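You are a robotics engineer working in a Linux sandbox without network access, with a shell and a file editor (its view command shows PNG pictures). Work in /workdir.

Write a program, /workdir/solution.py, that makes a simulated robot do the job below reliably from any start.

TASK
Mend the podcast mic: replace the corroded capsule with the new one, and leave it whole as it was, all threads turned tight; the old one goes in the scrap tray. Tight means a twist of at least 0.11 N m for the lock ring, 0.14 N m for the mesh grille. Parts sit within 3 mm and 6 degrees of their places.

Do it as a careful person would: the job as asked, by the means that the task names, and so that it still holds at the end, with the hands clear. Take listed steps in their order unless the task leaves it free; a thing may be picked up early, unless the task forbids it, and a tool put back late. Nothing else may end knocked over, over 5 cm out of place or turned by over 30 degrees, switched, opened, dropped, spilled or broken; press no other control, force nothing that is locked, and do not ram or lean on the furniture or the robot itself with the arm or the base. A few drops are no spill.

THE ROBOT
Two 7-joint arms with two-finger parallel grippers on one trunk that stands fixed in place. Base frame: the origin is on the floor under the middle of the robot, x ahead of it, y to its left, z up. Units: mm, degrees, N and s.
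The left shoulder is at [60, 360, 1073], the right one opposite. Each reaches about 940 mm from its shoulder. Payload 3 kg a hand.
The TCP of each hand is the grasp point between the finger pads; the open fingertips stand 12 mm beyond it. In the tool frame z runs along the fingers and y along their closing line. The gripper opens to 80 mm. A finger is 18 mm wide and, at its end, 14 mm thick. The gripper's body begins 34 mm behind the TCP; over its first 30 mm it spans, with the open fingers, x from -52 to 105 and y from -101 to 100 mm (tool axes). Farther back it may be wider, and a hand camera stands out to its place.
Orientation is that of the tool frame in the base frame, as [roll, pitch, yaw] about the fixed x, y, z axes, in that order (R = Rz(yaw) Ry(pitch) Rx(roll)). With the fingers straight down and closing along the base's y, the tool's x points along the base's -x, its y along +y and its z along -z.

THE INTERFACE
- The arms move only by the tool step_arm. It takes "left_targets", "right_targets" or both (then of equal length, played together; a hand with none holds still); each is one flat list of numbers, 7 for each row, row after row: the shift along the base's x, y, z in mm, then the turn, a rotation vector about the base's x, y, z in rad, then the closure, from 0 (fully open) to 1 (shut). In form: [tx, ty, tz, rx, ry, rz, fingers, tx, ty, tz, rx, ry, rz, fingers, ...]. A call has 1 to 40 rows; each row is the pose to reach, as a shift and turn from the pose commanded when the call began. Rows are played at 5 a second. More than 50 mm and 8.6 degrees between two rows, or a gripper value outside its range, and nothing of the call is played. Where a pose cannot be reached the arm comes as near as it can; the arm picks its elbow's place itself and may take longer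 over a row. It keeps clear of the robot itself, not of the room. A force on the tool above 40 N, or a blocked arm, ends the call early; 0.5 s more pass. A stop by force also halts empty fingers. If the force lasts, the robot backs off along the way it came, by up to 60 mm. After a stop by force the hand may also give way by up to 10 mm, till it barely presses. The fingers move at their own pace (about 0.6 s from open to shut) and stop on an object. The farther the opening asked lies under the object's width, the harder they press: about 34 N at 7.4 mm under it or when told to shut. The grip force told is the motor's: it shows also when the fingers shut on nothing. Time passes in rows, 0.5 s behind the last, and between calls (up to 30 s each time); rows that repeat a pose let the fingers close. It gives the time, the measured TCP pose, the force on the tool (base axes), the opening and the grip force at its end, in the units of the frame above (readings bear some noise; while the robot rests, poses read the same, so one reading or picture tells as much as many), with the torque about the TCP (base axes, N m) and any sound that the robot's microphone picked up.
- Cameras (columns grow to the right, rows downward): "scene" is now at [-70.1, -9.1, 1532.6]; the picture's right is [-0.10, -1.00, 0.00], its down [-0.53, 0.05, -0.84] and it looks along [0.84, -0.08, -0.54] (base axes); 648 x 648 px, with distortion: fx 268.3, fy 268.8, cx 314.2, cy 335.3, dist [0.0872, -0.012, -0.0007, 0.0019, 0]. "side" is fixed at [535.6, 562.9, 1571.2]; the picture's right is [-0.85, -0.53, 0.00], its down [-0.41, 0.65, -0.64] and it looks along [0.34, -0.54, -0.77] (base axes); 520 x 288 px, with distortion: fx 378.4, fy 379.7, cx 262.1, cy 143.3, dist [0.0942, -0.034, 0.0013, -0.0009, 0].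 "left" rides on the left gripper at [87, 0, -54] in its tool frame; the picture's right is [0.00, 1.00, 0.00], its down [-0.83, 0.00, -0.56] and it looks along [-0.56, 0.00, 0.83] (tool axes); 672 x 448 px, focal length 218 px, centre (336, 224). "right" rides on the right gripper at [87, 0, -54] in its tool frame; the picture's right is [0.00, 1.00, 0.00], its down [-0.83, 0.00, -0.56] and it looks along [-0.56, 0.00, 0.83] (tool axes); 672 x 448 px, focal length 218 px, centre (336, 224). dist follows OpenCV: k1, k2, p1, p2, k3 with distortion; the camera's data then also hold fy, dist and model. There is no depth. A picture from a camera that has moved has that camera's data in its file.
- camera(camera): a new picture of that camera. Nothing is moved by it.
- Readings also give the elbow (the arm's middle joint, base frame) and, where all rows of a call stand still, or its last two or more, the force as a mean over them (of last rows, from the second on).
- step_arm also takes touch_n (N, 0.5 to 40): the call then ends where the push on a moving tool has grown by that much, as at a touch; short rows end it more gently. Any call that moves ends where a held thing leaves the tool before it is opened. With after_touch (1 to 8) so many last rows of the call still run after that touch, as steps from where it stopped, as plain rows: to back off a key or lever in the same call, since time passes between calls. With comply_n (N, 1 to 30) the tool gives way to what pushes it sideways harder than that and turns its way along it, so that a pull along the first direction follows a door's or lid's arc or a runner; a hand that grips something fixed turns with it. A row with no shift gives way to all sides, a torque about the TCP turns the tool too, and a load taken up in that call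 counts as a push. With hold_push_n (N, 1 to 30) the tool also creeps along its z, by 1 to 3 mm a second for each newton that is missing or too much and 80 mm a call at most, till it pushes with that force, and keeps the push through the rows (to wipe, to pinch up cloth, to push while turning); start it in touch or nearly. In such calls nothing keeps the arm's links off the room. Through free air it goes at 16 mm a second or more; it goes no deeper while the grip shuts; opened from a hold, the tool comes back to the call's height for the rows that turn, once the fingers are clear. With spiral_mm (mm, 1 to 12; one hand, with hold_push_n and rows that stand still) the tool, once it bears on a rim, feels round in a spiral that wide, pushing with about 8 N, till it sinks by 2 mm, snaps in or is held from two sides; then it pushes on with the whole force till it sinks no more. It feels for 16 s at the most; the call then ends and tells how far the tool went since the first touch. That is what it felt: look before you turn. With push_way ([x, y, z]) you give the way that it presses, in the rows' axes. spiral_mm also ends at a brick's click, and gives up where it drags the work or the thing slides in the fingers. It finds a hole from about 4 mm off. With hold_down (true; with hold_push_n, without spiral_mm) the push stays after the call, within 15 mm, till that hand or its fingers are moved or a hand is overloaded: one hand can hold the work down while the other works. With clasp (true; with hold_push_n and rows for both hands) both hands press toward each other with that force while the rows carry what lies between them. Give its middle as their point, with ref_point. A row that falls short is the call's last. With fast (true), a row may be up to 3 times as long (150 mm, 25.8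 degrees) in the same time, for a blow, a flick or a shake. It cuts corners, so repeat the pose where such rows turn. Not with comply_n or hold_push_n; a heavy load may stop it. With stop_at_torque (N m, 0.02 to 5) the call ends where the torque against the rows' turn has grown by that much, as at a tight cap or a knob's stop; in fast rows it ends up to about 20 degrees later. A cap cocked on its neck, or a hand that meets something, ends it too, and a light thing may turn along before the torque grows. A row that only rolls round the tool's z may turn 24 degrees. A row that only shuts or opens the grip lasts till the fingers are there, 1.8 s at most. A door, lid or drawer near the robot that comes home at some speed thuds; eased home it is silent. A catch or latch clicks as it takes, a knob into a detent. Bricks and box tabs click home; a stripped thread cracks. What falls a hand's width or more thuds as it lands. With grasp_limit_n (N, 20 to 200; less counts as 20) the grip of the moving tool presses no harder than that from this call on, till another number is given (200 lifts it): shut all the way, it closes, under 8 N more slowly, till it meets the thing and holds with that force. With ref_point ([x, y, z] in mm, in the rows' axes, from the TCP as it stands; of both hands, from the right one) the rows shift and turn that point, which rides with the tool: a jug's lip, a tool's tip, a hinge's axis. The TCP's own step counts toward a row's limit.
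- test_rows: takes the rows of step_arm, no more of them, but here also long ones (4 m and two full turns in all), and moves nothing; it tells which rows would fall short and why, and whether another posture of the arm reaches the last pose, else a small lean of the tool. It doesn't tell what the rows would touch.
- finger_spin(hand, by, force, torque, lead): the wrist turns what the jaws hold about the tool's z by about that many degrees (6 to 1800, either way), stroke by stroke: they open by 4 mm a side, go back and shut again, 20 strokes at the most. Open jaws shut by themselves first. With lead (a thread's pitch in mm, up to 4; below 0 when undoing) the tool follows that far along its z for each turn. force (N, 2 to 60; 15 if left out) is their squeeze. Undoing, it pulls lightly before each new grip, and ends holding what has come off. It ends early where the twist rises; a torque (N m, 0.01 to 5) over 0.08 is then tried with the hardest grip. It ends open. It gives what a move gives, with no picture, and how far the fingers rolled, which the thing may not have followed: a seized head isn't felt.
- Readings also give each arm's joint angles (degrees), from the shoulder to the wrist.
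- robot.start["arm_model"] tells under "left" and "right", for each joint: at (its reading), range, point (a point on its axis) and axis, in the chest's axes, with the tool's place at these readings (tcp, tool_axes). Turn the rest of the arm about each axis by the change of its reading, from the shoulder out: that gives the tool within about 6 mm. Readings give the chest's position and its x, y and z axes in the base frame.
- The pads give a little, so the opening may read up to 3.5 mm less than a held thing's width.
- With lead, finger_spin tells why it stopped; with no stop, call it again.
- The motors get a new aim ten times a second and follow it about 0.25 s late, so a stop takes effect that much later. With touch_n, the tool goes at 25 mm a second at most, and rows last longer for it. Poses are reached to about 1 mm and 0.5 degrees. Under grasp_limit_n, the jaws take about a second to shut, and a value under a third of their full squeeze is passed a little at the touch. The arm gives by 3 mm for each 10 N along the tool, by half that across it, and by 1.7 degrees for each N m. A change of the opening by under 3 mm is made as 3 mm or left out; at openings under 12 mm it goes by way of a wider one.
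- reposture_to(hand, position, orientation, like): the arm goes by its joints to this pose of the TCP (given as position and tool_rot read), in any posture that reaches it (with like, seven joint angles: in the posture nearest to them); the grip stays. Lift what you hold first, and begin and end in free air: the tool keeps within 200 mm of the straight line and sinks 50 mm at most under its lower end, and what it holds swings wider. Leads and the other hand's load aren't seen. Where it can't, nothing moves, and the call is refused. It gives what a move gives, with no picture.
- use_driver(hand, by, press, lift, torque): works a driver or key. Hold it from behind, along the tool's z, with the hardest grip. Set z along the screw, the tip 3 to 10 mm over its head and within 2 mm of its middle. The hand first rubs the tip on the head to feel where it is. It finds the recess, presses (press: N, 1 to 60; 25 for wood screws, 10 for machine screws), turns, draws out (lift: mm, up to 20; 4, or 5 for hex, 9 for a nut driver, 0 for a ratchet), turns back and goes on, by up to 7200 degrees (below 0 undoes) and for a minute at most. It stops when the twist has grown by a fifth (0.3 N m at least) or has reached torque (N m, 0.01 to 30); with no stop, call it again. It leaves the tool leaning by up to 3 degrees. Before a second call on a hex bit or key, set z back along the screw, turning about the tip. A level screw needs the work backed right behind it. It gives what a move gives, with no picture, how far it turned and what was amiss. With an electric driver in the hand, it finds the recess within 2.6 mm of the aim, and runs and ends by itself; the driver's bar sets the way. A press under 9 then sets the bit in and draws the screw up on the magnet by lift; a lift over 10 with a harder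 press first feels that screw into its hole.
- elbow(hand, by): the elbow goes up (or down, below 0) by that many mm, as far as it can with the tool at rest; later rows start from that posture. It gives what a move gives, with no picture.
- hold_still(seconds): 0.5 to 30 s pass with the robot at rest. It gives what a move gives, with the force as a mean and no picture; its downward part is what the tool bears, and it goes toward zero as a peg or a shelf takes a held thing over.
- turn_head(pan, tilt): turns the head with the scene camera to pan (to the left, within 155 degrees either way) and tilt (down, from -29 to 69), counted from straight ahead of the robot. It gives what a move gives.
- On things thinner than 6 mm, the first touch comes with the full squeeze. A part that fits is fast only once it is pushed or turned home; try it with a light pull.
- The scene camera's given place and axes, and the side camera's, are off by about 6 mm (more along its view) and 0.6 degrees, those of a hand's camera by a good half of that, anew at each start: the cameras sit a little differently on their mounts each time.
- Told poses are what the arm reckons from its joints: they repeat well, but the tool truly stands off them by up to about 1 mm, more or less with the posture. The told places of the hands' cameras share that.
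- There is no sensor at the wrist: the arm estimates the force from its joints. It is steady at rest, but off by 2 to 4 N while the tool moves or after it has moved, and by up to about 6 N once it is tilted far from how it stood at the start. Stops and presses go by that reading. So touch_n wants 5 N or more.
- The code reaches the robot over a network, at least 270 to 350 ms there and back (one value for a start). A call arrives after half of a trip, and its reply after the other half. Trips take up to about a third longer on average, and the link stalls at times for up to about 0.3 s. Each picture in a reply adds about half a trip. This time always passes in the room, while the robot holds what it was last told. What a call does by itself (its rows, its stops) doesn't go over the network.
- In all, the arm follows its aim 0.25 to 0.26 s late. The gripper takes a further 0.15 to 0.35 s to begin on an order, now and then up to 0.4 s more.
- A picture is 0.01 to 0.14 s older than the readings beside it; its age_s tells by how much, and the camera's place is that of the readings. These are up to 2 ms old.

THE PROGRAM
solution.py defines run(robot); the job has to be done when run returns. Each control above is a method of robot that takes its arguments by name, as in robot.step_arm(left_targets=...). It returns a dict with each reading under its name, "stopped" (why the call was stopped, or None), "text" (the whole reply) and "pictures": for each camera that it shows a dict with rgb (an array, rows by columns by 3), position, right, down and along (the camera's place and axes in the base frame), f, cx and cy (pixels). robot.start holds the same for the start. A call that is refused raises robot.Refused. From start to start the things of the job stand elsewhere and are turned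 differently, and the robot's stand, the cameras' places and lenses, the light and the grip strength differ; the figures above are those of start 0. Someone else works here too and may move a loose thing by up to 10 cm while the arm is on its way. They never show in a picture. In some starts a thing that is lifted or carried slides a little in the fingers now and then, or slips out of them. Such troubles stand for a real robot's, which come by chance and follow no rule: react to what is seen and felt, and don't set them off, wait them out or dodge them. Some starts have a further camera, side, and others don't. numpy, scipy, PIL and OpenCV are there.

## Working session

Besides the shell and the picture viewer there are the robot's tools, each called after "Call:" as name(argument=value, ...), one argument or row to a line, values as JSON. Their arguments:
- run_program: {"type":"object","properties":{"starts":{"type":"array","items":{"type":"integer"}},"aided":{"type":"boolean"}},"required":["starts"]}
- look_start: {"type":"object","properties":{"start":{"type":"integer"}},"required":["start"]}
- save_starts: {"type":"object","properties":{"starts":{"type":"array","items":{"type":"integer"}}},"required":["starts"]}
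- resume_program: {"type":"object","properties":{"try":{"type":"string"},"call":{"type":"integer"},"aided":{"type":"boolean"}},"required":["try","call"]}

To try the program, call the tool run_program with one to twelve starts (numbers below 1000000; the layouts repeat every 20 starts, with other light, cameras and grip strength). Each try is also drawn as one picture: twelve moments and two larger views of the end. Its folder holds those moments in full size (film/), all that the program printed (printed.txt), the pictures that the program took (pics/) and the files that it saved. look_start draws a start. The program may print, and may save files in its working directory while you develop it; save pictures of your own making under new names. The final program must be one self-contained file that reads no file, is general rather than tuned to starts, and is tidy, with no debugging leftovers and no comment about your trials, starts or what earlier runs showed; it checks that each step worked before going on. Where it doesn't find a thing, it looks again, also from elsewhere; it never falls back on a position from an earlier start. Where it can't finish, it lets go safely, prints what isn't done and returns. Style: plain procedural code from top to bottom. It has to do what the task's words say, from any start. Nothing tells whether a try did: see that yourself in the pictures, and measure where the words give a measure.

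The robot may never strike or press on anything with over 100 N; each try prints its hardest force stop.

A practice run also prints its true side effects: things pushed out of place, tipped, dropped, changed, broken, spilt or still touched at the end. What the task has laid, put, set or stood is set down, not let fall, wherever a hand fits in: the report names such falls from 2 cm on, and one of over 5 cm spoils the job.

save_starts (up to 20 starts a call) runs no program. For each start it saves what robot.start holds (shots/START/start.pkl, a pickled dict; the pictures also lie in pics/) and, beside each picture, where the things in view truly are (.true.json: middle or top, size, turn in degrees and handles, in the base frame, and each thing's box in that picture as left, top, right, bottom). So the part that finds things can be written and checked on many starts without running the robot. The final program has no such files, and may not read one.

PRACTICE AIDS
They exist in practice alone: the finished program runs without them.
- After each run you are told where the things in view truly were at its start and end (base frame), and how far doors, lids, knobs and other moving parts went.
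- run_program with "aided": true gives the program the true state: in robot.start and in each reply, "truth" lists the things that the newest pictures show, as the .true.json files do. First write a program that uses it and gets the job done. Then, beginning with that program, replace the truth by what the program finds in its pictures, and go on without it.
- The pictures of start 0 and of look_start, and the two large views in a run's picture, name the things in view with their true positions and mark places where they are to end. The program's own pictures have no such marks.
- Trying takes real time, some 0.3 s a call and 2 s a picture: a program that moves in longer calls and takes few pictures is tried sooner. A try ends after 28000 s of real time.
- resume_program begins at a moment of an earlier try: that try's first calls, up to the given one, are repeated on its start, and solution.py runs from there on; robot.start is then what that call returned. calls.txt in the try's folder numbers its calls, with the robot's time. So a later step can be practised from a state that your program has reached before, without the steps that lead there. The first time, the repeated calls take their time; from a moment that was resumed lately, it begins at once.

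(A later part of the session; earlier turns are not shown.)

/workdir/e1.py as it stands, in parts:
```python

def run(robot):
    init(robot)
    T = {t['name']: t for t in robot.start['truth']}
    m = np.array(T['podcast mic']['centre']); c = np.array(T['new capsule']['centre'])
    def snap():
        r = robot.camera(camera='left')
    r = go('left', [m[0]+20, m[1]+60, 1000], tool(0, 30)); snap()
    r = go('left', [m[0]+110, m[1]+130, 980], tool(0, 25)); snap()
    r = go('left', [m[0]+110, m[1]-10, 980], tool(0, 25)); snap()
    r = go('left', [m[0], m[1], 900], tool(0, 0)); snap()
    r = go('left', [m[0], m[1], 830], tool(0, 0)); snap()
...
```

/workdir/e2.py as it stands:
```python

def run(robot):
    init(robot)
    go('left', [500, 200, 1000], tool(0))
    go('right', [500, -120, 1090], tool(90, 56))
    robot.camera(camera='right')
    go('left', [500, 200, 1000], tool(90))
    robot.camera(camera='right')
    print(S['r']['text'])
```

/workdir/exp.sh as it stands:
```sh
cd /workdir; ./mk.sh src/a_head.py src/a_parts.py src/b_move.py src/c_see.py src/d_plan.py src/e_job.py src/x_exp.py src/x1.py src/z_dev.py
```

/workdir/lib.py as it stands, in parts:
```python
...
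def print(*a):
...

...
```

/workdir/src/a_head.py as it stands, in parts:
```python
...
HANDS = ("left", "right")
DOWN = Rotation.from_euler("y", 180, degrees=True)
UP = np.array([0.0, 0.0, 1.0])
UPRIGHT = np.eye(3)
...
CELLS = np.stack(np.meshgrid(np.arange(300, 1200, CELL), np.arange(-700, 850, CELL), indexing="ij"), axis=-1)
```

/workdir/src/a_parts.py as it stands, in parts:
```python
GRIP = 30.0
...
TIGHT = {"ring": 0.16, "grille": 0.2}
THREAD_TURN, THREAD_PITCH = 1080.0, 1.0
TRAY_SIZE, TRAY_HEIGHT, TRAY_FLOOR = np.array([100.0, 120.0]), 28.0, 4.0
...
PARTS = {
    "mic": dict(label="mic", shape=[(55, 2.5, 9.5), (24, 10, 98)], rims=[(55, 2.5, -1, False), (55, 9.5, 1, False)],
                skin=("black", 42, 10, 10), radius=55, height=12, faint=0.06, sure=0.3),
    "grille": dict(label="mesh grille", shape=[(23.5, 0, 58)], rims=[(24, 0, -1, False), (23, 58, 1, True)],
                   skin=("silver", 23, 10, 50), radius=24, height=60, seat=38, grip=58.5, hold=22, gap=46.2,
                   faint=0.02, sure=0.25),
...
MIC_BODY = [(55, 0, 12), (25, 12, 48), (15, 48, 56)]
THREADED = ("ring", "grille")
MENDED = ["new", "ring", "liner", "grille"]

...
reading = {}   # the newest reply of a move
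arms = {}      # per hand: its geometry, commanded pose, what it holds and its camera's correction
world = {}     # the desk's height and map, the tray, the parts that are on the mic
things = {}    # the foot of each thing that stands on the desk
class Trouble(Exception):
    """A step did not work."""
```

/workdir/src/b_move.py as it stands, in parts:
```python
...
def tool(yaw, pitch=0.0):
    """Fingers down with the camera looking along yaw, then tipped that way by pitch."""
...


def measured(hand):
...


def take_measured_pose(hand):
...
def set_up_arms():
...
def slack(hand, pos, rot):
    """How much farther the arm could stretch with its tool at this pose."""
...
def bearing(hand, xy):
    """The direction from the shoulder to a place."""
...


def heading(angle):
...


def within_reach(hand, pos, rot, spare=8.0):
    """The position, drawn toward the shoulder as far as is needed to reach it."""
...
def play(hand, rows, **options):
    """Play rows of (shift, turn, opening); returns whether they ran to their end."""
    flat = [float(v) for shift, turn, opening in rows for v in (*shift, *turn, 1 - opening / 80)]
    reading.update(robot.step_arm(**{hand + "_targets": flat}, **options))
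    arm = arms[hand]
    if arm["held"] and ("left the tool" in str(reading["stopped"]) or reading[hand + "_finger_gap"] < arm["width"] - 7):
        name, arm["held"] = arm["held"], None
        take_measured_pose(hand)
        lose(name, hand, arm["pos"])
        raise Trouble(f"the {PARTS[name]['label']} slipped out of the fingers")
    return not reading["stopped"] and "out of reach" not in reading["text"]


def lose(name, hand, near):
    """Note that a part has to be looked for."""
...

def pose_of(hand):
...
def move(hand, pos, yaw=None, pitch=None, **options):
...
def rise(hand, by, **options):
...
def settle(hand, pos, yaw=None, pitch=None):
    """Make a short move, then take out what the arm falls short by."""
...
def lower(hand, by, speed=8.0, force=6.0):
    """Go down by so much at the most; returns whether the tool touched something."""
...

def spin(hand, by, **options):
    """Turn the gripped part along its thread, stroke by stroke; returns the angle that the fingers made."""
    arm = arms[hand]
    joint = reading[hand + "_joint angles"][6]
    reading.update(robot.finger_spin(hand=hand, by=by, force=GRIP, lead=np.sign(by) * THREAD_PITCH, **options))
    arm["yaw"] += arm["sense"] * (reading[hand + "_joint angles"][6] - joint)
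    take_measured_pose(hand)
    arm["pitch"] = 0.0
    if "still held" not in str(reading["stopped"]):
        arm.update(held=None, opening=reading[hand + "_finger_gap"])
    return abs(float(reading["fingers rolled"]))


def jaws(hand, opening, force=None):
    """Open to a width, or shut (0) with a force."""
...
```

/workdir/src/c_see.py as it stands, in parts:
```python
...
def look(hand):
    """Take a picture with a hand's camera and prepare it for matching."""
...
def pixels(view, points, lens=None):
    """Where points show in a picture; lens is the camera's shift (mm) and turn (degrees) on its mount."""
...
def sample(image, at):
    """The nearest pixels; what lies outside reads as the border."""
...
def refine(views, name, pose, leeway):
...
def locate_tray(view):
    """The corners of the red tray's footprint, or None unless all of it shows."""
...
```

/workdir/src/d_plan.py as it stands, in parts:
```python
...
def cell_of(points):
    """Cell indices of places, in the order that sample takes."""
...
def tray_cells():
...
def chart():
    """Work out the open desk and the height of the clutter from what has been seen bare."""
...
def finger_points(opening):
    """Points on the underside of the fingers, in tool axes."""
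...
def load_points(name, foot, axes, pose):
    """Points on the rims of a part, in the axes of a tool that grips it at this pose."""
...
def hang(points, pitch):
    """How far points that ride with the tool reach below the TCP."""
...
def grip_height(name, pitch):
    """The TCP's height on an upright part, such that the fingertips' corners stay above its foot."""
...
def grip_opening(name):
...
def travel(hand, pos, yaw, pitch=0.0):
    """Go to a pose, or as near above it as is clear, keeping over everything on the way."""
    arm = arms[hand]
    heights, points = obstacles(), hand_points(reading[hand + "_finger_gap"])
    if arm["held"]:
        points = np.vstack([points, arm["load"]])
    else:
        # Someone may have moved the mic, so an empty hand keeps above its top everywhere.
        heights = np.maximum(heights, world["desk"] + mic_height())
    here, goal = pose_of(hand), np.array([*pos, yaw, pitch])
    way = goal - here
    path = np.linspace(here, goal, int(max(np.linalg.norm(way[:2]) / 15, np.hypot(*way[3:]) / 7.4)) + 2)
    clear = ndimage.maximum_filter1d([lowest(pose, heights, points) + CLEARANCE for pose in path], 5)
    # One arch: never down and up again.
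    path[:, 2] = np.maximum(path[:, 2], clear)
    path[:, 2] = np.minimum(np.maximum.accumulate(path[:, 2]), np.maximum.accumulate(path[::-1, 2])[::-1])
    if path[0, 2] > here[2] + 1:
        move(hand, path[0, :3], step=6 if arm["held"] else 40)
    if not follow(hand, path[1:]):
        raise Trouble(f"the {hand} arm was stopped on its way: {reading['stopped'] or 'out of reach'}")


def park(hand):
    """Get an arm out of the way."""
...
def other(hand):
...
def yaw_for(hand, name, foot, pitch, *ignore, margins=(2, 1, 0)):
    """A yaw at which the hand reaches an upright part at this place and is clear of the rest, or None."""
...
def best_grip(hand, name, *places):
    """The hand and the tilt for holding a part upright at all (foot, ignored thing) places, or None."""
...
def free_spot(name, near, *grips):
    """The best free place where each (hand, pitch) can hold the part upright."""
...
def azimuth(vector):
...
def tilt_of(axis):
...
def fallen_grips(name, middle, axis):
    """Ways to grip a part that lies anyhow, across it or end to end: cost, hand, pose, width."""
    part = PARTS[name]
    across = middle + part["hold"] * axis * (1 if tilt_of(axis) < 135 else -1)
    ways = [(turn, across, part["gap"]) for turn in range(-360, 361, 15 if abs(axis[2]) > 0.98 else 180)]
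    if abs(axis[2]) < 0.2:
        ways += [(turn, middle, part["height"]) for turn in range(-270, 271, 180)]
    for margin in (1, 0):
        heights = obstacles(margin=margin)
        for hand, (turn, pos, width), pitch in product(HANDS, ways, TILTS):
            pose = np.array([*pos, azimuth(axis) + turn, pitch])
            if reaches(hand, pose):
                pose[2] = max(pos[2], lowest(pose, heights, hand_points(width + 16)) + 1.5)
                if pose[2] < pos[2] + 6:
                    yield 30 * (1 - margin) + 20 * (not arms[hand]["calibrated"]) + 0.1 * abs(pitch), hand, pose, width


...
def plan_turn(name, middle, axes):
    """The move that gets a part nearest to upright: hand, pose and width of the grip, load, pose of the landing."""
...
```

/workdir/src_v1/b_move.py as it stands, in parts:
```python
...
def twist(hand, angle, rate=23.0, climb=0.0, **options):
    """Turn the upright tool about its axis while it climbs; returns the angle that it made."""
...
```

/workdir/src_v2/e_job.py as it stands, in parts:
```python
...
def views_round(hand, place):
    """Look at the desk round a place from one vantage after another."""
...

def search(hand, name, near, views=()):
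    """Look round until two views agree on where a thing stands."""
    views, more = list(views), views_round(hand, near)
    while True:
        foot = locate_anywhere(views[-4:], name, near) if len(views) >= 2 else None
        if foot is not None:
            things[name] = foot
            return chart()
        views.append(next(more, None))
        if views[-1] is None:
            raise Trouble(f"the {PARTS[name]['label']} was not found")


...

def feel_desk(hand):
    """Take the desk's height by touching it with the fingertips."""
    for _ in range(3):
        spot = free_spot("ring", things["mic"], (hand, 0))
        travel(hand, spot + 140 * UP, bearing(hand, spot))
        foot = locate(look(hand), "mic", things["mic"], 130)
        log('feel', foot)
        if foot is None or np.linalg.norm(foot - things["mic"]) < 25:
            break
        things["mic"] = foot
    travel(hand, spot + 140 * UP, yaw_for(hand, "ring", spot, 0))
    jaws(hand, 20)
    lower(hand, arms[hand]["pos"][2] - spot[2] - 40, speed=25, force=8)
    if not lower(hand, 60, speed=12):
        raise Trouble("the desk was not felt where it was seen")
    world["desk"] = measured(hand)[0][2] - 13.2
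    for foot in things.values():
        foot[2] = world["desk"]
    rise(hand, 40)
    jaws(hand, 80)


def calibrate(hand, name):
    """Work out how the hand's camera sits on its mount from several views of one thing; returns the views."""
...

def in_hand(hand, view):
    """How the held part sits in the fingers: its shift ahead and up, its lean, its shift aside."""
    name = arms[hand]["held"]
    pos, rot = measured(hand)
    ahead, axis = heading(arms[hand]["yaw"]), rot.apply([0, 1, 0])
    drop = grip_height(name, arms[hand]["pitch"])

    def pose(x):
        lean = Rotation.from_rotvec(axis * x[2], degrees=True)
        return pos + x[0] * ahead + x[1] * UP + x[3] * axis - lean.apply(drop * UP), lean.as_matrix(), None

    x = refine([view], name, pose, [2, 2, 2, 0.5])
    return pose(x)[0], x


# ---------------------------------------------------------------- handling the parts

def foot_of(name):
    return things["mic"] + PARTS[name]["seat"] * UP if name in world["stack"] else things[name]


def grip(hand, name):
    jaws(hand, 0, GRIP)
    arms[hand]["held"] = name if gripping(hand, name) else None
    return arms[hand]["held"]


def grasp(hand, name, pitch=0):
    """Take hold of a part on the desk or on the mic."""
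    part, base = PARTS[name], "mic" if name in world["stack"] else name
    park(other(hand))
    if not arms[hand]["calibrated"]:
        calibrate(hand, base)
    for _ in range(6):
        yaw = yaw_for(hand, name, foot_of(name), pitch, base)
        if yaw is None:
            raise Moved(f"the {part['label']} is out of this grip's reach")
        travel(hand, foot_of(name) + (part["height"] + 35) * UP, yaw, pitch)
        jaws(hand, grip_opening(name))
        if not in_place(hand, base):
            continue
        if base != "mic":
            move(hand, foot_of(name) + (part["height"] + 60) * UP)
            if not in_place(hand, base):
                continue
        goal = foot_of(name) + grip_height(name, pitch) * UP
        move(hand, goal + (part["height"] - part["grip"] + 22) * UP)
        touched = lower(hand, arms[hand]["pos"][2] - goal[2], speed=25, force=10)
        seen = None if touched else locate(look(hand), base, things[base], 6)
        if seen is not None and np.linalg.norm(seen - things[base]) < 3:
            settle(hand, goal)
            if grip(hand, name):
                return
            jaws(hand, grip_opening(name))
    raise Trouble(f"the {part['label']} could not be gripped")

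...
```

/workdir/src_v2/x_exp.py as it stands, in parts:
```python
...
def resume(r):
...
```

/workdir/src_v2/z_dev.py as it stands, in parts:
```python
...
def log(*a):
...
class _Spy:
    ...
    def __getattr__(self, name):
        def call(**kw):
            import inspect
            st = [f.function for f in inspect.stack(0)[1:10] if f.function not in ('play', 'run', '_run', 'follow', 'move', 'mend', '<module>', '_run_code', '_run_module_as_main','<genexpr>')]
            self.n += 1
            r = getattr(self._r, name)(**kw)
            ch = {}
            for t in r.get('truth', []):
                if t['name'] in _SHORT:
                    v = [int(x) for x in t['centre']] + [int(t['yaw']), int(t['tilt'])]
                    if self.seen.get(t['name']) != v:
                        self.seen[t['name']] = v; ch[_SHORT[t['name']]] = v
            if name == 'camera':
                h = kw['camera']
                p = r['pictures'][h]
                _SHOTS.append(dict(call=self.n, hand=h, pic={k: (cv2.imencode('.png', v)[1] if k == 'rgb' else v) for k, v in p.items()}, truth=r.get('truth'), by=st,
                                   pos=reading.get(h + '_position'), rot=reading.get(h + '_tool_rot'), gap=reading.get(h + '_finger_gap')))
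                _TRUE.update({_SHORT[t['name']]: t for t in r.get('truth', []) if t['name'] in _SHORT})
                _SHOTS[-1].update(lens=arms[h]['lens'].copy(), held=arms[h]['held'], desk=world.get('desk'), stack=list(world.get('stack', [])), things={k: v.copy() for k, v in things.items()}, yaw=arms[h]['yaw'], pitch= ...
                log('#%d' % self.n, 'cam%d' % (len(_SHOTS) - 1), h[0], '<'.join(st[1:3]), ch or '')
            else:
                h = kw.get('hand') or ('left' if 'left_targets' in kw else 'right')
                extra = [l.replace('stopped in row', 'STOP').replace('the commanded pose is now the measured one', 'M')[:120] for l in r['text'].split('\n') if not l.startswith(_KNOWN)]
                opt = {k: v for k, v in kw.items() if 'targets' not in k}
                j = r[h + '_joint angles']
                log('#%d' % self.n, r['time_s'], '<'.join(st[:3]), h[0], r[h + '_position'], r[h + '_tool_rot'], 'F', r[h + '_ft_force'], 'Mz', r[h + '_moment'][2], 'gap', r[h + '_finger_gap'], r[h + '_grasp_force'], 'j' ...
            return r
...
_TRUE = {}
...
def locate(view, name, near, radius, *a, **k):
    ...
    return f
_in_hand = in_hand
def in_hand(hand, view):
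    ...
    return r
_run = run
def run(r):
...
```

```bash
cd /workdir; python3 - <<'E'
p='src/d_plan.py'; s=open(p).read()
s=s.replace('''    # One arch: never down and up again.
    path[:, 2] = np.maximum(path[:, 2], clear)
    path[:, 2] = np.minimum(np.maximum.accumulate(path[:, 2]), np.maximum.accumulate(path[::-1, 2])[::-1])
''','''    # Up first, and from there on only down.
    path[:, 2] = np.maximum.accumulate(np.maximum(path[:, 2], clear)[::-1])[::-1]
''')
s=s.replace('''                if pose[2] < pos[2] + 6:
                    yield 30 * (1 - margin) + 20 * (not arms[hand]["calibrated"]) + 0.1 * abs(pitch), hand, pose, width
''','''                if pose[2] - hang(finger_points(0), pitch) < pos[2] - 4:
                    cost = 30 * (1 - margin) + 20 * (not arms[hand]["calibrated"]) + pose[2] - pos[2]
                    yield cost + 0.1 * abs(pitch) - slack(hand, pose[:3], tool(*pose[3:])) / 100, hand, pose, width
''')
open(p,'w').write(s)

p='src/b_move.py'; s=open(p).read()
s=s.replace('''        lose(name, hand, arm["pos"])
        raise''','''        if name not in world["stack"]:
            lose(name, hand, arm["pos"])
        raise''')
s=s.replace('''def spin(hand, by, **options):''','''def spin(hand, name, by, **options):''')
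s=s.replace('''    if "still held" not in str(reading["stopped"]):
        arm.update(held=None, opening=reading[hand + "_finger_gap"])
''','''    if "still held" in str(reading["stopped"]):
        arm.update(held=name, opening=0)
    else:
        arm.update(held=None, opening=reading[hand + "_finger_gap"])
''')
open(p,'w').write(s)

p='src/e_job.py'; s=open(p).read()
survey=s[:s.index('def search')]
feel=s[s.index('def feel_desk'):s.index('def in_hand')].replace("        log('feel', foot)\n","")
new=survey+'''def find_mic(hand):
    """Look round until two views agree on where the mic stands."""
    seen = []
    for view in views_round(hand, things["mic"]):
        foot = locate(view, "mic", things["mic"], 150)
        if foot is not None:
            if any(np.linalg.norm(foot - earlier) < 4 for earlier in seen):
                things["mic"] = foot
                return chart()
            seen.append(foot)
    raise Trouble("the mic was not found")


def search(hand, name, near):
    raise Trouble("todo")


def in_place(hand, name, view=None):
    """Update where a thing stands; returns whether it was about where it was thought to be."""
    foot = locate(view or look(hand), name, things[name], 12)
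    if foot is not None:
        things[name] = foot
    elif name == "mic":
        find_mic(hand)
    else:
        lose(name, hand, things[name])
        raise Trouble(f"the {PARTS[name]['label']} is not standing where it was")
    return foot is not None


'''+feel+'''# ---------------------------------------------------------------- handling the parts

def foot_of(name):
    return things["mic"] + PARTS[name]["seat"] * UP if name in world["stack"] else things[name]


def grip(hand, name, width=None):
    """Shut the fingers; returns whether they hold something of the part's width."""
    jaws(hand, 0, GRIP)
    gap = reading[hand + "_finger_gap"]
    if abs(gap - (width or PARTS[name]["gap"])) < 6:
        arms[hand].update(held=name, width=gap)
    return bool(arms[hand]["held"])


def grasp(hand, name, pitch=0):
    """Take hold of an upright part on the desk or on the mic."""
    part, base = PARTS[name], "mic" if name in world["stack"] else name
    park(other(hand))
    if not arms[hand]["calibrated"]:
        calibrate(hand, base)
    for _ in range(4):
        yaw = yaw_for(hand, name, foot_of(name), pitch, base)
        if yaw is None:
            raise Trouble(f"the {part['label']} is out of reach")
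        travel(hand, foot_of(name) + (part["height"] + 35) * UP, yaw, pitch)
        jaws(hand, grip_opening(name))
        if not in_place(hand, base):
            continue
        if base != "mic":
            move(hand, foot_of(name) + (part["height"] + 60) * UP)
            in_place(hand, base)
        goal = foot_of(name) + grip_height(name, pitch) * UP
        move(hand, goal + (part["height"] - part["grip"] + 22) * UP)
        touched = lower(hand, arms[hand]["pos"][2] - goal[2], speed=25, force=10)
        seen = None if touched else locate(look(hand), base, things[base], 6)
        if seen is not None and np.linalg.norm(seen - things[base]) < 3:
            settle(hand, goal)
            if grip(hand, name):
                arms[hand]["load"] = load_points(name, foot_of(name), UPRIGHT, pose_of(hand))
                things.pop(name, None)
                return
            jaws(hand, grip_opening(name))
    lose(name, hand, foot_of(name))
    raise Trouble(f"the {part['label']} could not be gripped")


def let_go(hand):
    jaws(hand, min(reading[hand + "_finger_gap"] + 14, 80))
    rise(hand, 50, step=15)


def carry(hand, foot, *ignore):
    """Bring the held part over a place."""
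    name, pitch = arms[hand]["held"], round(arms[hand]["pitch"])
    travel(hand, foot + grip_height(name, pitch) * UP, yaw_for(hand, name, foot, pitch, *ignore), pitch)


def set_down(hand, ground):
    """Lower the held part until something bears it, and let it go."""
    arm = arms[hand]
    goal, before = ground + hang(arm["load"], arm["pitch"]), np.inf
    while lower(hand, arm["pos"][2] - goal + 10, speed=10):
        # A touch well above the ground counts only once it is felt there again.
        height = measured(hand)[0][2]
        if height < goal + 3 or height > before - 1.5:
            return let_go(hand)
        before = height
    raise Trouble(f"nothing bore the {PARTS[arm['held']]['label']} where it was to stand")


def put_aside(hand, near, *grips):
    name = arms[hand]["held"]
    foot = free_spot(name, near, (hand, round(arms[hand]["pitch"])), *grips)
    carry(hand, foot)
    set_down(hand, foot[2])
    things[name] = foot
    in_place(hand, name)


def turn_up(name, middle, axes):
    """Take a part that lies anyhow and set it down nearer to upright; returns the place."""
    hand, pose, width, load, goal = plan_turn(name, middle, axes)
    park(other(hand))
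    travel(hand, pose[:3] + 45 * UP, *pose[3:])
    jaws(hand, width + 16)
    lower(hand, arms[hand]["pos"][2] - pose[2], speed=15, force=7)
    if measured(hand)[0][2] > pose[2] + 4 or not grip(hand, name, width):
        let_go(hand)
        raise Trouble(f"the {PARTS[name]['label']} could not be gripped as it lies")
    arms[hand]["load"] = load
    travel(hand, goal[:3], *goal[3:])
    set_down(hand, world["desk"])
    return goal[:3]


def recover(name):
    """Look for a part, and note where it stands or else turn it toward upright."""
    hand, near = world["lost"][name]
    park(other(hand))
    jaws(hand, 80)
    middle, axes = search(hand, name, near)
    foot = middle - PARTS[name]["height"] / 2 * axes[:, 2]
    upright = tilt_of(axes[:, 2]) < 15
    if upright and np.linalg.norm(foot - things["mic"] - (PARTS[name]["seat"] + 1) * UP) < 5:
        world["stack"].append(name)
        world.update(fast=False, turned=0)
    elif name == "old" and sample(tray_cells(), cell_of(middle)) and middle[2] < world["desk"] + TRAY_HEIGHT:
        world["scrapped"] = True
    elif upright and abs(foot[2] - world["desk"]) < 5:
        things[name] = np.array([*foot[:2], world["desk"]])
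    else:
        return lose(name, hand, turn_up(name, middle, axes))
    del world["lost"][name]
    chart()


# ---------------------------------------------------------------- the steps of the job

def lift_off(hand):
    """Ease the held part up, slowly enough that the mic stays down; returns whether it came off."""
    start, aim = measured(hand)[0][2], arms[hand]["pos"]
    for _ in range(8):
        rise(hand, 1, step=0.3)
        if measured(hand)[0][2] > start + 1.5:
            break
    move(hand, aim + 8 * UP, step=1)
    lift = 2 + refine([look(hand)], "mic", lambda x: (things["mic"] + 2 * UP + x, UPRIGHT, None), [3, 3, 5])[2]
    log('lift', lift)
    if lift > 2.5:
        move(hand, aim, step=2)
        return False
    world["stack"].remove(arms[hand]["held"])
    return True


def unscrew(hand, name):
    grasp(hand, name)
    # Pressed on the desk, the mic does not turn along while the thread is loosened.
    rise(hand, -8, step=2)
    move(hand, arms[hand]["pos"], arms[hand]["yaw"] + 30)
    rise(hand, 8, step=2)
    left = THREAD_TURN - 10
    for _ in range(12):
        left -= spin(hand, name, -np.clip(left, 60, 720))
        if (arms[hand]["held"] or left < 10 and grip(hand, name)) and lift_off(hand):
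            return
    raise Trouble(f"the {PARTS[name]['label']} does not come off its thread")


def pull_off(hand, name, pitch=0):
    grasp(hand, name, pitch)
    if not lift_off(hand):
        raise Trouble(f"the {PARTS[name]['label']} is stuck")


def seat(hand):
    """Carry the held part over the mic and lower it into its place, or onto the start of its thread."""
    name = arms[hand]["held"]
    part = PARTS[name]
    goal = world["desk"] + part["seat"] + part["grip"] + (name in TIGHT) * THREAD_TURN / 360 * THREAD_PITCH
    travel(hand, np.array([*things["mic"][:2], goal]), bearing(hand, things["mic"]))
    if not in_place(hand, "mic"):
        raise Trouble("the mic has been moved")
    settle(hand, np.array([*things["mic"][:2], arms[hand]["pos"][2]]))
    before = np.inf
    while True:
        lower(hand, arms[hand]["pos"][2] - goal + 6, force=5)
        above = measured(hand)[0][2] - goal
        log('seat', name, above)
        if above < 2.5:
            world["stack"].append(name)
            return world.update(fast=False, turned=0)
        if above > before - 2:
            rise(hand, 8, step=0.5)
            raise Trouble(f"the {part['label']} does not go onto the mic")
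        before = above
        play(hand, [(0 * UP, 0 * UP, 0)] * 2, hold_push_n=6, spiral_mm=3)
        take_measured_pose(hand)
        rise(hand, 1)


def press_home(hand, name):
    rise(hand, -8, step=1)
    rise(hand, 8, step=2)


def screw_tight(hand, name):
    """Run the held part down its thread, then turn it until the wrist feels the full twist."""
    rise(hand, -1.5, step=2)
    while world["turned"] < THREAD_TURN - 60:
        world["turned"] += max(spin(hand, name, THREAD_TURN - 40 - world["turned"], torque=TIGHT[name]), 10)
        if "twist" in str(reading["stopped"]):
            break
    if world["turned"] < THREAD_TURN - 180:
        spin(hand, name, -world["turned"] - 90)
        world["turned"] = 0
        raise Trouble(f"the {PARTS[name]['label']} binds on its thread")
    let_go(hand)
    grasp(hand, name)
    for _ in range(8):
        # Pressed on the desk, the mic does not turn along.
        rise(hand, -6, step=2)
        last = spin(hand, name, 80, torque=TIGHT[name])
        if "torque asked" in str(reading["stopped"]) and last < 6:
            return
        if not grip(hand, name):
            break
    raise Trouble(f"the {PARTS[name]['label']} does not come tight")


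def make_fast(hand, name):
    if not arms[hand]["held"]:
        grasp(hand, name)
    (screw_tight if name in TIGHT else press_home)(hand, name)
    let_go(hand)
    view = look(hand)
    if in_place(hand, "mic", view) and locate(view, name, foot_of(name), 3) is None:
        lose(name, hand, things["mic"])
        raise Trouble(f"the {PARTS[name]['label']} is not seen in its place")
    world["fast"] = True


def shift_mic(hand, goal):
    """Carry the whole mic a short way, just over the desk."""
    places = [(foot + PARTS["grille"]["seat"] * UP, "mic") for foot in (things["mic"], goal)]
    hand, pitch = reachable(best_grip(hand, "grille", *places), "mic")
    grasp(hand, "grille", pitch)
    rise(hand, 8, step=2)
    move(hand, arms[hand]["pos"] + goal - things["mic"], step=5)
    rise(hand, -8, step=1.5)
    let_go(hand)
    things["mic"] = goal
    in_place(hand, "mic")


def reachable(grip, name):
    if grip is None:
        raise Trouble(f"no hand reaches the {PARTS[name]['label']}")
    return grip


def tray_middle():
    return np.array([*world["tray"].mean(axis=0), world["desk"] + TRAY_FLOOR])


def over_tray(hand):
    """Whether the picture shows the tray's red all round the place below the held part."""
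    view = look(hand)
    at = pixels(view, np.array([tray_middle() + 28 * heading(angle) for angle in range(0, 360, 15)]))
    clear = sample(view["clear"], at)
    log('red', sample(view["is"]["red"], at)[clear].mean())
    return sample(view["is"]["red"], at)[clear].sum() > 0.7 * clear.sum()


def find_tray(hand):
    for view in views_round(hand, tray_middle()):
        tray = locate_tray(view)
        if tray is not None:
            world["tray"] = tray
            return chart()
    raise Trouble("the scrap tray was not found")


def scrap(hand):
    """Take the corroded capsule to the tray, or to a place from which the other hand can."""
    on_mic = "old" in world["stack"]
    start, goal = (foot_of("old"), "mic" if on_mic else None), (tray_middle(), "tray")
    direct = best_grip(hand, "old", start, goal)
    hand, pitch = direct or reachable(best_grip(hand, "old", start), "old")
    (pull_off if on_mic else grasp)(hand, "old", pitch)
    if not direct:
        return put_aside(hand, (start[0] + goal[0]) / 2, reachable(best_grip(hand, "old", goal), "old"))
    carry(hand, *goal)
    if not over_tray(hand):
        put_aside(hand, start[0])
        return find_tray(hand)
    set_down(hand, goal[0][2])
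    if locate(look(hand), "old", goal[0], 15) is None:
        return lose("old", hand, goal[0])
    world["scrapped"] = True


def fit(hand, name):
    """Put a part on the mic, or first bring it to where the working hand can take it upright."""
    start = things[name]
    if yaw_for(hand, name, start, 0) is None:
        fetcher, pitch = reachable(best_grip(hand, name, (start, None)), name)
        grasp(fetcher, name, pitch)
        put_aside(fetcher, (things["mic"] + start) / 2, (hand, 0))
    else:
        grasp(hand, name)
        seat(hand)
        make_fast(hand, name)


def empty_hands():
    """Put down whatever a step that went wrong has left in a hand."""
    for hand in HANDS:
        name = arms[hand]["held"]
        if name in world["stack"]:
            lower(hand, 12)
            let_go(hand)
        elif name:
            put_aside(hand, arms[hand]["pos"])
            lose(name, hand, things[name])


def advance():
    """Do the step that comes next, as things stand now; returns whether there was one."""
    stack, hand = world["stack"], max(HANDS, key=lambda h: slack(h, things["mic"], DOWN))
    near = within_reach(hand, things["mic"] + 60 * UP, DOWN, 25) - 60 * UP
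    empty_hands()
    if world["lost"]:
        recover(next(iter(world["lost"])))
    elif stack == BROKEN and np.linalg.norm(near - things["mic"]) > 8:
        world.setdefault("home", things["mic"])
        shift_mic(hand, near)
    elif "old" in stack[:-1]:
        (unscrew if stack[-1] in TIGHT else pull_off)(hand, stack[-1])
        put_aside(hand, things["mic"])
    elif not world["scrapped"]:
        scrap(hand)
    elif stack and not world["fast"]:
        make_fast(hand, stack[-1])
    elif stack != MENDED:
        fit(hand, MENDED[len(stack)])
    elif np.linalg.norm(world.get("home", things["mic"]) - things["mic"]) > 8:
        shift_mic(hand, world["home"])
    else:
        return False
    return True


def get_ready():
    survey()
    hand = max(HANDS, key=lambda h: slack(h, things["mic"], DOWN))
    park(other(hand))
    feel_desk(hand)
    calibrate(hand, "mic")
    lose("new", hand, things["mic"])


def mend():
    get_ready()
    setbacks = 0
    for _ in range(60):
        try:
            if not advance():
                return
        except Trouble as trouble:
            log("TROUBLE", trouble)
            setbacks += 1
            if setbacks > 12:
                raise
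    raise Trouble("the job takes too many steps")


def run(the_robot):
    global robot
    robot = the_robot
    set_up_arms()
    world.update(bare=np.zeros(CELLS.shape[:2], bool), stack=list(BROKEN), lost={}, scrapped=False, fast=True)
    try:
        mend()
        print("done")
    except Trouble as trouble:
        print("Not done:", trouble)
    for hand in HANDS:
        if arms[hand]["pos"][0] > 520:
            look(hand)
            park(hand)
'''
open(p,'w').write(new)
p='src/a_parts.py'; s=open(p).read()
s=s.replace('THREADED = ("ring", "grille")\n','BROKEN = ["old", "ring", "liner", "grille"]\n')
open(p,'w').write(s)
p='src/z_dev.py'; s=open(p).read()
a=s.index('_in_hand = in_hand'); b=s.index('_run = run')
s=s[:a]+s[b:]
s=s.replace("'move', 'mend',","'move', 'mend', 'advance',")
open(p,'w').write(s)
E
cat > src/x1.py <<'E'

def R(axis):
    return Rotation.from_euler('yz', [tilt_of(axis), azimuth(axis)], degrees=True).as_matrix()
def run(r):
    global robot
    robot = r
    set_up_arms()
    world.update(bare=np.zeros(CELLS.shape[:2], bool), stack=list(BROKEN), lost={}, scrapped=False, fast=True)
    get_ready(); world['lost'].clear()
    h = max(HANDS, key=lambda h: slack(h, things["mic"], DOWN))
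    things['new'] = np.array([*_TRUE['new']['centre'][:2], world['desk']]); chart()
    while world['stack'] != ['old']:
        advance()
    for name in ('new', 'liner', 'ring', 'grille'):
        axis = UP.copy(); c = things.pop(name) + PARTS[name]['height'] / 2 * UP
        for flip in (-1, -1, 1, 1):
            try:
                hand, pose, width, load, goal = plan_turn(name, c, R(flip * axis))
                log('PLAN', name, pose, goal)
                at = turn_up(name, c, R(flip * axis))
            except Trouble as e:
                log('TROUBLE', e); return
            axis = (tool(*goal[3:]) * tool(*pose[3:]).inv()).apply(axis)
            for v in islice(views_round(h, np.array([*at[:2], world['desk']])), 4): pass
            t = _TRUE[name]; c = np.array(t['centre'], float)
            log('RESULT', name, 'expected', tilt_of(axis), azimuth(axis), 'true', t['tilt'], t['yaw'], c)
            if abs(tilt_of(axis) - t['tilt']) > 30: break
            axis = Rotation.from_euler('yz', [t['tilt'], azimuth(axis)], degrees=True).apply(UP)
        things[name] = np.array([*c[:2], world['desk']]); chart()
    park(h)
E
./exp.sh; python3 t7.py
```

```text
new [712, 180, 753] left [712. 180. 755. -80.  -8.] 34 [715. 245. 755. -55.   0.] tilt 96 az -144 0.2s
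new [680, 240, 753] left [672. 241. 756. -10.  27.] 21.9 [ 675.  245.  767. -191.  -60.] tilt 9 az -11 0.6s
new [680, 240, 753] left [ 688.  240.  756. -180.   27.] 21.9 [ 675.  245.  767. -191.  -60.] tilt 9 az -11 0.4s
new [680, 240, 757] left [680. 240. 765. -15.  27.] 21.9 [675. 245. 755.  49. -54.] tilt 99 az -131 1.8s
liner [680, 240, 754] left [680. 240. 757. -15.  27.] 36.8 [675. 245. 760.  49. -57.] tilt 96 az -131 1.6s
liner [680, 240, 758.5] left [678. 243. 758. -60.  27.] 36.8 [ 675.  245.  759. -191.  -57.] tilt 6 az -11 0.5s
ring [680, 240, 747] left [680. 240. 756. -15.  27.] 35.4 [675. 245. 760.  49. -57.] tilt 96 az -131 1.6s
ring [680, 240, 758.5] left [680. 241. 758. -60.  27.] 35.4 [ 675.  245.  755. -191.  -54.] tilt 9 az -11 0.5s
grille [680, 240, 770] left [680. 240. 792. -15.  27.] 46.2 [675. 245. 766.  49. -60.] tilt 93 az -131 1.9s
grille [680, 240, 764] left [669. 259. 764. -60.  27.] 46.2 [ 675.  245.  793. -191.  -60.] tilt 3 az -11 0.6s
```

Call:
run_program(
  starts=[12],
  aided=true,
)

```text
start 12: the program crashed; ended at 194 s after 48 calls; force stops 0; side effects: none; picture: runs/037_start12/film.png
truly, at the start (base frame, mm): podcast mic middle [700.0, 104.0, 768.0], turned -77.0 degrees; new capsule middle [838.0, 228.0, 757.0], turned -35.0 degrees; pop liner middle [700.0, 104.0, 816.0], turned -77.0 degrees; lock ring middle [700.0, 104.0, 795.0], turned -77.0 degrees; mesh grille middle [700.0, 104.0, 808.0], turned -77.0 degrees; pod scrap top [810.0, -80.0, 744.0], turned -90.0 degrees; pink keycap middle [700.0, 412.0, 746.0], turned -90.0 degrees; scrap tray middle [810.0, -80.0, 754.0], turned -90.0 degrees; cream keycap middle [675.0, 460.0, 746.0], turned -90.0 degrees; cream keycap middle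 [750.0, 412.0, 746.0], turned -90.0 degrees; pink keycap middle [725.0, 460.0, 746.0], turned -90.0 degrees
truly, at the end (base frame, mm): podcast mic middle [700.0, 104.0, 768.0], turned -77.0 degrees; new capsule middle [838.0, 228.0, 757.0], turned -35.0 degrees; pop liner middle [700.0, 104.0, 816.0], turned -77.0 degrees; lock ring middle [700.0, 104.0, 795.0], turned -77.0 degrees; mesh grille middle [700.0, 104.0, 811.0], turned -54.0 degrees; pod scrap top [810.0, -80.0, 744.0], turned -90.0 degrees; scrap tray middle [810.0, -80.0, 754.0], turned -90.0 degrees; microphone leaflet middle [991.0, 80.0, 873.0], turned -90.0 degrees; cream keycap middle [750.0, 412.0, 746.0], turned -90.0 degrees; cream keycap middle [800.0, 412.0, 746.0], turned -90.0 degrees; cream keycap middle [675.0, 460.0, 746.0], turned -90.0 degrees; teal keycap middle [825.0, 460.0, 746.0], turned -90.0 degrees
Traceback (most recent call last):
  File "solution.py", line 1344, in run
    _run(_Spy(r))
    ~~~~^^^^^^^^^
  File "solution.py", line 1276, in run
    advance()
    ~~~~~~~^^
  File "solution.py", line 1200, in advance
    put_aside(hand, things["mic"])
    ~~~~~~~~~^^^^^^^^^^^^^^^^^^^^^
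  File "solution.py", line 954, in put_aside
    carry(hand, foot)
    ~~~~~^^^^^^^^^^^^
  File "solution.py", line 935, in carry
    travel(hand, foot + grip_height(name, pitch) * UP, yaw_for(hand, name, foot, pitch, *ignore), pitch)
    ~~~~~~^^^^^^^^^^^^^^^^^^^^^^^^^^^^^^^^^^^^^^^^^^^^^^^^^^^^^^^^^^^^^^^^^^^^^^^^^^^^^^^^^^^^^^^^^^^^^^
  File "solution.py", line 617, in travel
    move(hand, path[0, :3], step=6 if arm["held"] else 40)
    ~~~~^^^^^^^^^^^^^^^^^^^^^^^^^^^^^^^^^^^^^^^^^^^^^^^^^^
  File "solution.py", line 186, in move
    return follow(hand, [np.array(goal)], **options)
  File "solution.py", line 176, in follow
    if not play(hand, rows, **options):
           ~~~~^^^^^^^^^^^^^^^^^^^^^^^
  File "solution.py", line 146, in play
    raise Trouble(f"the {PARTS[name]['label']} slipped out of the fingers")
<run_path>.Trouble: the mesh grille slipped out of the fingers
```

Call:
run_program(
  starts=[9],
  aided=true,
)

```text
start 9: the program ran to its end; ended at 448 s after 124 calls; force stops 0; side effects: pod capsule is still touched; picture: runs/038_start9/film.png
truly, at the start (base frame, mm): podcast mic middle [746.0, 3.0, 768.0], turned -68.0 degrees; new capsule middle [666.0, 191.0, 757.0], turned -140.0 degrees; pop liner middle [746.0, 3.0, 816.0], turned -68.0 degrees; lock ring middle [746.0, 3.0, 795.0], turned -68.0 degrees; mesh grille middle [746.0, 3.0, 808.0], turned -68.0 degrees; pod scrap top [810.0, -180.0, 744.0], turned -90.0 degrees; pink keycap middle [700.0, 312.0, 746.0], turned -90.0 degrees; cream keycap middle [750.0, 312.0, 746.0], turned -90.0 degrees; cream keycap middle [675.0, 360.0, 746.0], turned -90.0 degrees; pink keycap middle [725.0, 360.0, 746.0], turned -90.0 degrees; cream keycap middle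 [800.0, 312.0, 746.0], turned -90.0 degrees; cream keycap middle [775.0, 360.0, 746.0], turned -90.0 degrees; teal keycap middle [825.0, 360.0, 746.0], turned -90.0 degrees; black knob middle [670.0, 465.0, 748.0], turned -90.0 degrees; black knob middle [670.0, 520.0, 748.0], turned -90.0 degrees; scrap tray middle [810.0, -180.0, 754.0], turned -90.0 degrees
truly, at the end (base frame, mm): podcast mic middle [745.0, 4.0, 768.0], turned -67.0 degrees; new capsule middle [615.0, 194.0, 778.0], turned 113.0 degrees; pop liner middle [795.0, 135.0, 754.0], turned -27.0 degrees; lock ring middle [635.0, 94.0, 747.0], turned -69.0 degrees; mesh grille middle [645.0, -94.0, 770.0], turned -83.0 degrees; corroded capsule middle [745.0, 4.0, 803.0], turned -67.0 degrees; pod scrap top [810.0, -180.0, 744.0], turned -90.0 degrees; pink keycap middle [700.0, 312.0, 746.0], turned -90.0 degrees; cream keycap middle [675.0, 360.0, 746.0], turned -90.0 degrees; cream keycap middle [750.0, 312.0, 746.0], turned -90.0 degrees; pink keycap middle [725.0, 360.0, 746.0], turned -90.0 degrees; cream keycap middle [800.0, 312.0, 746.0], turned -90.0 degrees; cream keycap middle [775.0, 360.0, 746.0], turned -90.0 degrees; teal keycap middle [825.0, 360.0, 746.0], turned -90.0 degrees; keypad base middle [760.0, 565.0, 757.0], turned -90.0 degrees; scrap tray middle [810.0, -180.0, 754.0], turned -90.0 degrees
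```

```bash
cd /workdir; ./LL 038 'PLAN|TROUBLE|RESULT|^lift|spin'; ./LL 038 '.' 117 124; sed -i "s/'mend', 'advance',/'mend', 'advance', 'jaws', 'rise',/" src/z_dev.py
```

```text
#40 spin<unscrew l[745.9,3.3,836] y-177 F[0.8,0.8,-0.3] M-0.0 g70.1 ['fingers rolled: -720.0','strokes: 5']
#41 spin<unscrew l[746.1,2.4,842] y173 F[1.5,0.2,-1.3] M0.1 g46.1 ['fingers rolled: -350.0','strokes: 3','stopped: it has come off its thread and is still h
lift 0.5
lift 0.9
#83 spin<unscrew l[744.6,3.7,801.1] y-177 F[0,0.3,0.3] M0.0 g54.5 ['fingers rolled: -720.0','strokes: 5']
#84 spin<unscrew l[745.2,3.7,807] y173 F[-0.2,0.1,-0.9] M-0.0 g35.4 ['fingers rolled: -350.0','strokes: 3','stopped: it has come off its thread and is still h
lift 0.8
PLAN new [666,191,763.8,0,27] [605,195,754.6,-76.9,-54]
RESULT new expected 81.0 -76.9 true 97 -161.0 [601,194,753]
PLAN new [599.2,201.7,754.8,-76.9,22] [615,195,765.1,-196.6,-60]
TROUBLE the left arm was stopped on its way: out of reach
#117 cam22 l views_round
RESULT new expected 81.0 -76.9 true 97 -161.0 [601,194,753]
PLAN new [599.2,201.7,754.8,-76.9,22] [615,195,765.1,-196.6,-60]
#118 429.1 travel<turn_up l [599.4,201.6,853.2] [179.9,22.2,103.3] F [0.3,-0.7,0.1] Mz 0.0 gap 39.5 0.1 j 29 130 -88
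#119 430.2 jaws<turn_up l [599.5,201.5,853.3] [-180,22.1,103.2] F [0.3,-1.3,-0.1] Mz -0.0 gap 39.5 0.0 j 29 130 -88
#120 rise<lower l[598.9,201.2,793.5] y103 F[0.2,-0.8,0.3] M0.1 g39.5 
#121 rise<lower l[599.5,201.5,754.6] y103 F[0.1,0.3,-1.2] M0.1 g39.5 
#122 jaws<grip l[599.4,201.5,754.5] y103 F[0,0.2,-1.2] M0.1 g25.7 
#123 442.1 travel<turn_up l [598.5,201.5,785.4] [-180,22.1,103.2] F [0.3,0,-1.9] Mz -0.4 gap 25.7 27.6 j 28 128 -89
#124 travel<turn_up l[614.3,195.2,785.8] y-9 F[0.2,0.2,-0.7] M-0.3 g25.7 ['left hand out of reach,approached as far as the arm can: row 20 (row 20: joint 5 at its 
TROUBLE the left arm was stopped on its way: out of reach
```

View /workdir/runs/038_start9/film.png

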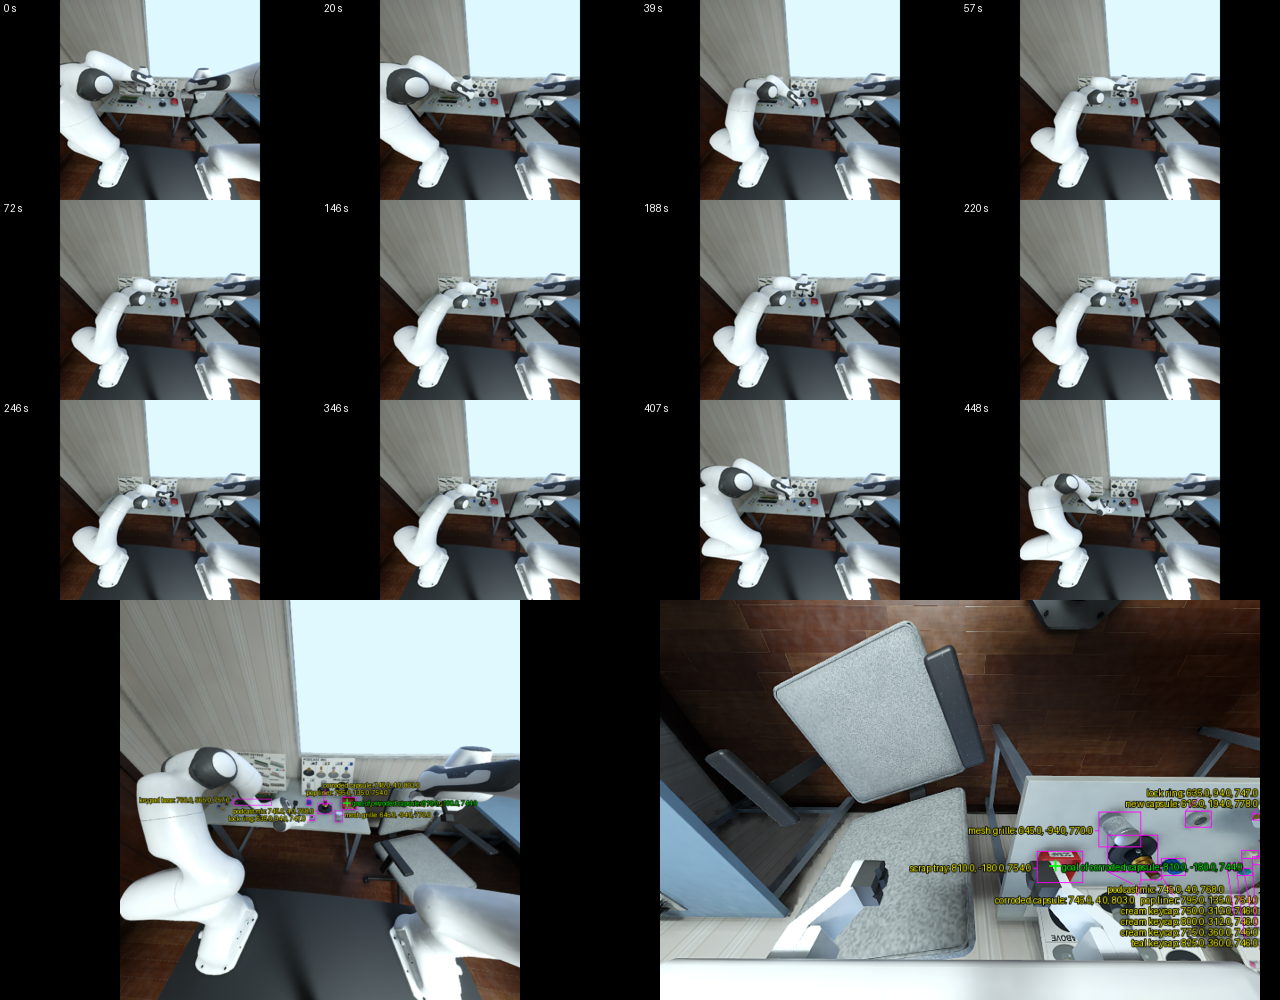

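```bash
cd /workdir; grep '^#124' runs/038_start9/log.txt | cut -c1-500; python3 -c "
import pickle,numpy as np
s=pickle.load(open('shots/9/start.pkl','rb'));m=s['arm_model']['left']
for k,v in m.items(): print(k,np.round(np.array(v,float),2).tolist())
print(s['arm_model']['right']['range'])
"; grep -n "test_rows" -r src_v1 lib.py e1.py e2.py | head -5
```

```text
#124 447.7 travel<turn_up l [614.3, 195.2, 785.8] [-179.9, -55.0, -9.3] F [0.2, 0.2, -0.7] Mz -0.3 gap 25.7 27.8 j 30 127 -28  ['left hand out of reach, approached as far as the arm can: row 20 (row 20: joint 5 at its end (1 is at the shoulder); sho']
at [10.97, 10.28, 4.85, 113.77, -1.06, 55.99, 16.34]
range [[-164.0, 164.0], [-99.0, 99.0], [-164.0, 164.0], [6.0, 174.0], [-164.0, 164.0], [-33.0, 179.0], [-209.0, 119.0]]
point [[60.0, 360.0, 0.0], [60.0, 360.0, 0.0], [115.4, 349.3, 310.9], [193.5, 327.0, 296.3], [543.6, 226.0, 149.8], [543.6, 226.0, 149.8], [628.1, 201.3, 42.8]]
axis [[0.0, 0.0, -1.0], [0.19, 0.98, 0.0], [-0.18, 0.03, -0.98], [0.27, 0.96, -0.02], [-0.8, 0.23, 0.56], [0.28, 0.96, 0.0], [0.0, -0.0, 1.0]]
slides [0.0, 0.0, 0.0, 0.0, 0.0, 0.0, 0.0]
tcp [628.1, 201.3, -57.2]
tool_axes [[-1.0, -0.0, 0.0], [-0.0, 1.0, 0.0], [0.0, 0.0, -1.0]]
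[[-164.0, 164.0], [-99.0, 99.0], [-164.0, 164.0], [6.0, 174.0], [-164.0, 164.0], [-33.0, 179.0], [-209.0, 119.0]]
```

```bash
cd /workdir; cp src/x1.py src/x_turns.py; cat > src/x1.py <<'E'

def run(r):
    resume(r); h='left'; arm=arms[h]
    def test(poses):
        path=[pose_of(h)]
        for p in poses: path+=list(np.linspace(path[-1],p,9)[1:])
        flat=[float(v) for p in path[1:] for v in (*(p[:3]-arm['pos']),*(tool(*p[3:])*arm['rot'].inv()).as_rotvec(),0.5)]
        return r._r.test_rows(left_targets=flat)
    first=True
    for xy in ((615,195),(750,150)):
      for pick in (-77,-17):
        out=[]
        for yaw in range(-200,101,30):
            rep=test([np.array([*xy,790,pick,27.]),np.array([*xy,790,yaw,-60.]),np.array([*xy,765,yaw,-60.])])
            if first or (yaw==-200 and pick==-77): log({k:v for k,v in rep.items() if k!='pictures'}); first=False
            out.append((yaw,rep['text'][:60] if 0 else ('ok' if 'short' not in rep['text'] and 'out of reach' not in rep['text'] else 'NO'), int(slack(h,np.array([*xy,765.]),tool(yaw,-60)))))
            last=rep
        log(xy,pick,out)
    log({k:v for k,v in test([np.array([615,195,790,-17,0.])]).items() if k!='pictures'})
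E
./exp.sh
```

```text
(no output)
```

Call:
resume_program(
  try="038_start9",
  call=117,
  aided=true,
)

```text
start 9: the program ran to its end; ended at 443 s after 45 calls; force stops 0; side effects: none; picture: runs/039_start9/film.png
truly, at the start (base frame, mm): podcast mic middle [746.0, 3.0, 768.0], turned -68.0 degrees; new capsule middle [666.0, 191.0, 757.0], turned -140.0 degrees; pop liner middle [746.0, 3.0, 816.0], turned -68.0 degrees; lock ring middle [746.0, 3.0, 795.0], turned -68.0 degrees; mesh grille middle [746.0, 3.0, 808.0], turned -68.0 degrees; pod scrap top [810.0, -180.0, 744.0], turned -90.0 degrees; pink keycap middle [700.0, 312.0, 746.0], turned -90.0 degrees; cream keycap middle [750.0, 312.0, 746.0], turned -90.0 degrees; cream keycap middle [675.0, 360.0, 746.0], turned -90.0 degrees; pink keycap middle [725.0, 360.0, 746.0], turned -90.0 degrees; cream keycap middle [800.0, 312.0, 746.0], turned -90.0 degrees; cream keycap middle [775.0, 360.0, 746.0], turned -90.0 degrees; teal keycap middle [825.0, 360.0, 746.0], turned -90.0 degrees; black knob middle [670.0, 465.0, 748.0], turned -90.0 degrees; black knob middle [670.0, 520.0, 748.0], turned -90.0 degrees; scrap tray middle [810.0, -180.0, 754.0], turned -90.0 degrees
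truly, at the end (base frame, mm): podcast mic middle [745.0, 4.0, 768.0], turned -67.0 degrees; new capsule middle [601.0, 194.0, 753.0], turned -161.0 degrees; pop liner middle [795.0, 135.0, 754.0], turned -27.0 degrees; lock ring middle [635.0, 94.0, 747.0], turned -69.0 degrees; mesh grille middle [645.0, -94.0, 770.0], turned -83.0 degrees; corroded capsule middle [745.0, 4.0, 803.0], turned -67.0 degrees; pod scrap top [810.0, -180.0, 744.0], turned -90.0 degrees; pink keycap middle [700.0, 312.0, 746.0], turned -90.0 degrees; cream keycap middle [675.0, 360.0, 746.0], turned -90.0 degrees; cream keycap middle [750.0, 312.0, 746.0], turned -90.0 degrees; pink keycap middle [725.0, 360.0, 746.0], turned -90.0 degrees; cream keycap middle [800.0, 312.0, 746.0], turned -90.0 degrees; cream keycap middle [775.0, 360.0, 746.0], turned -90.0 degrees; teal keycap middle [825.0, 360.0, 746.0], turned -90.0 degrees; black knob middle [670.0, 465.0, 748.0], turned -90.0 degrees; black knob middle [670.0, 520.0, 748.0], turned -90.0 degrees
```

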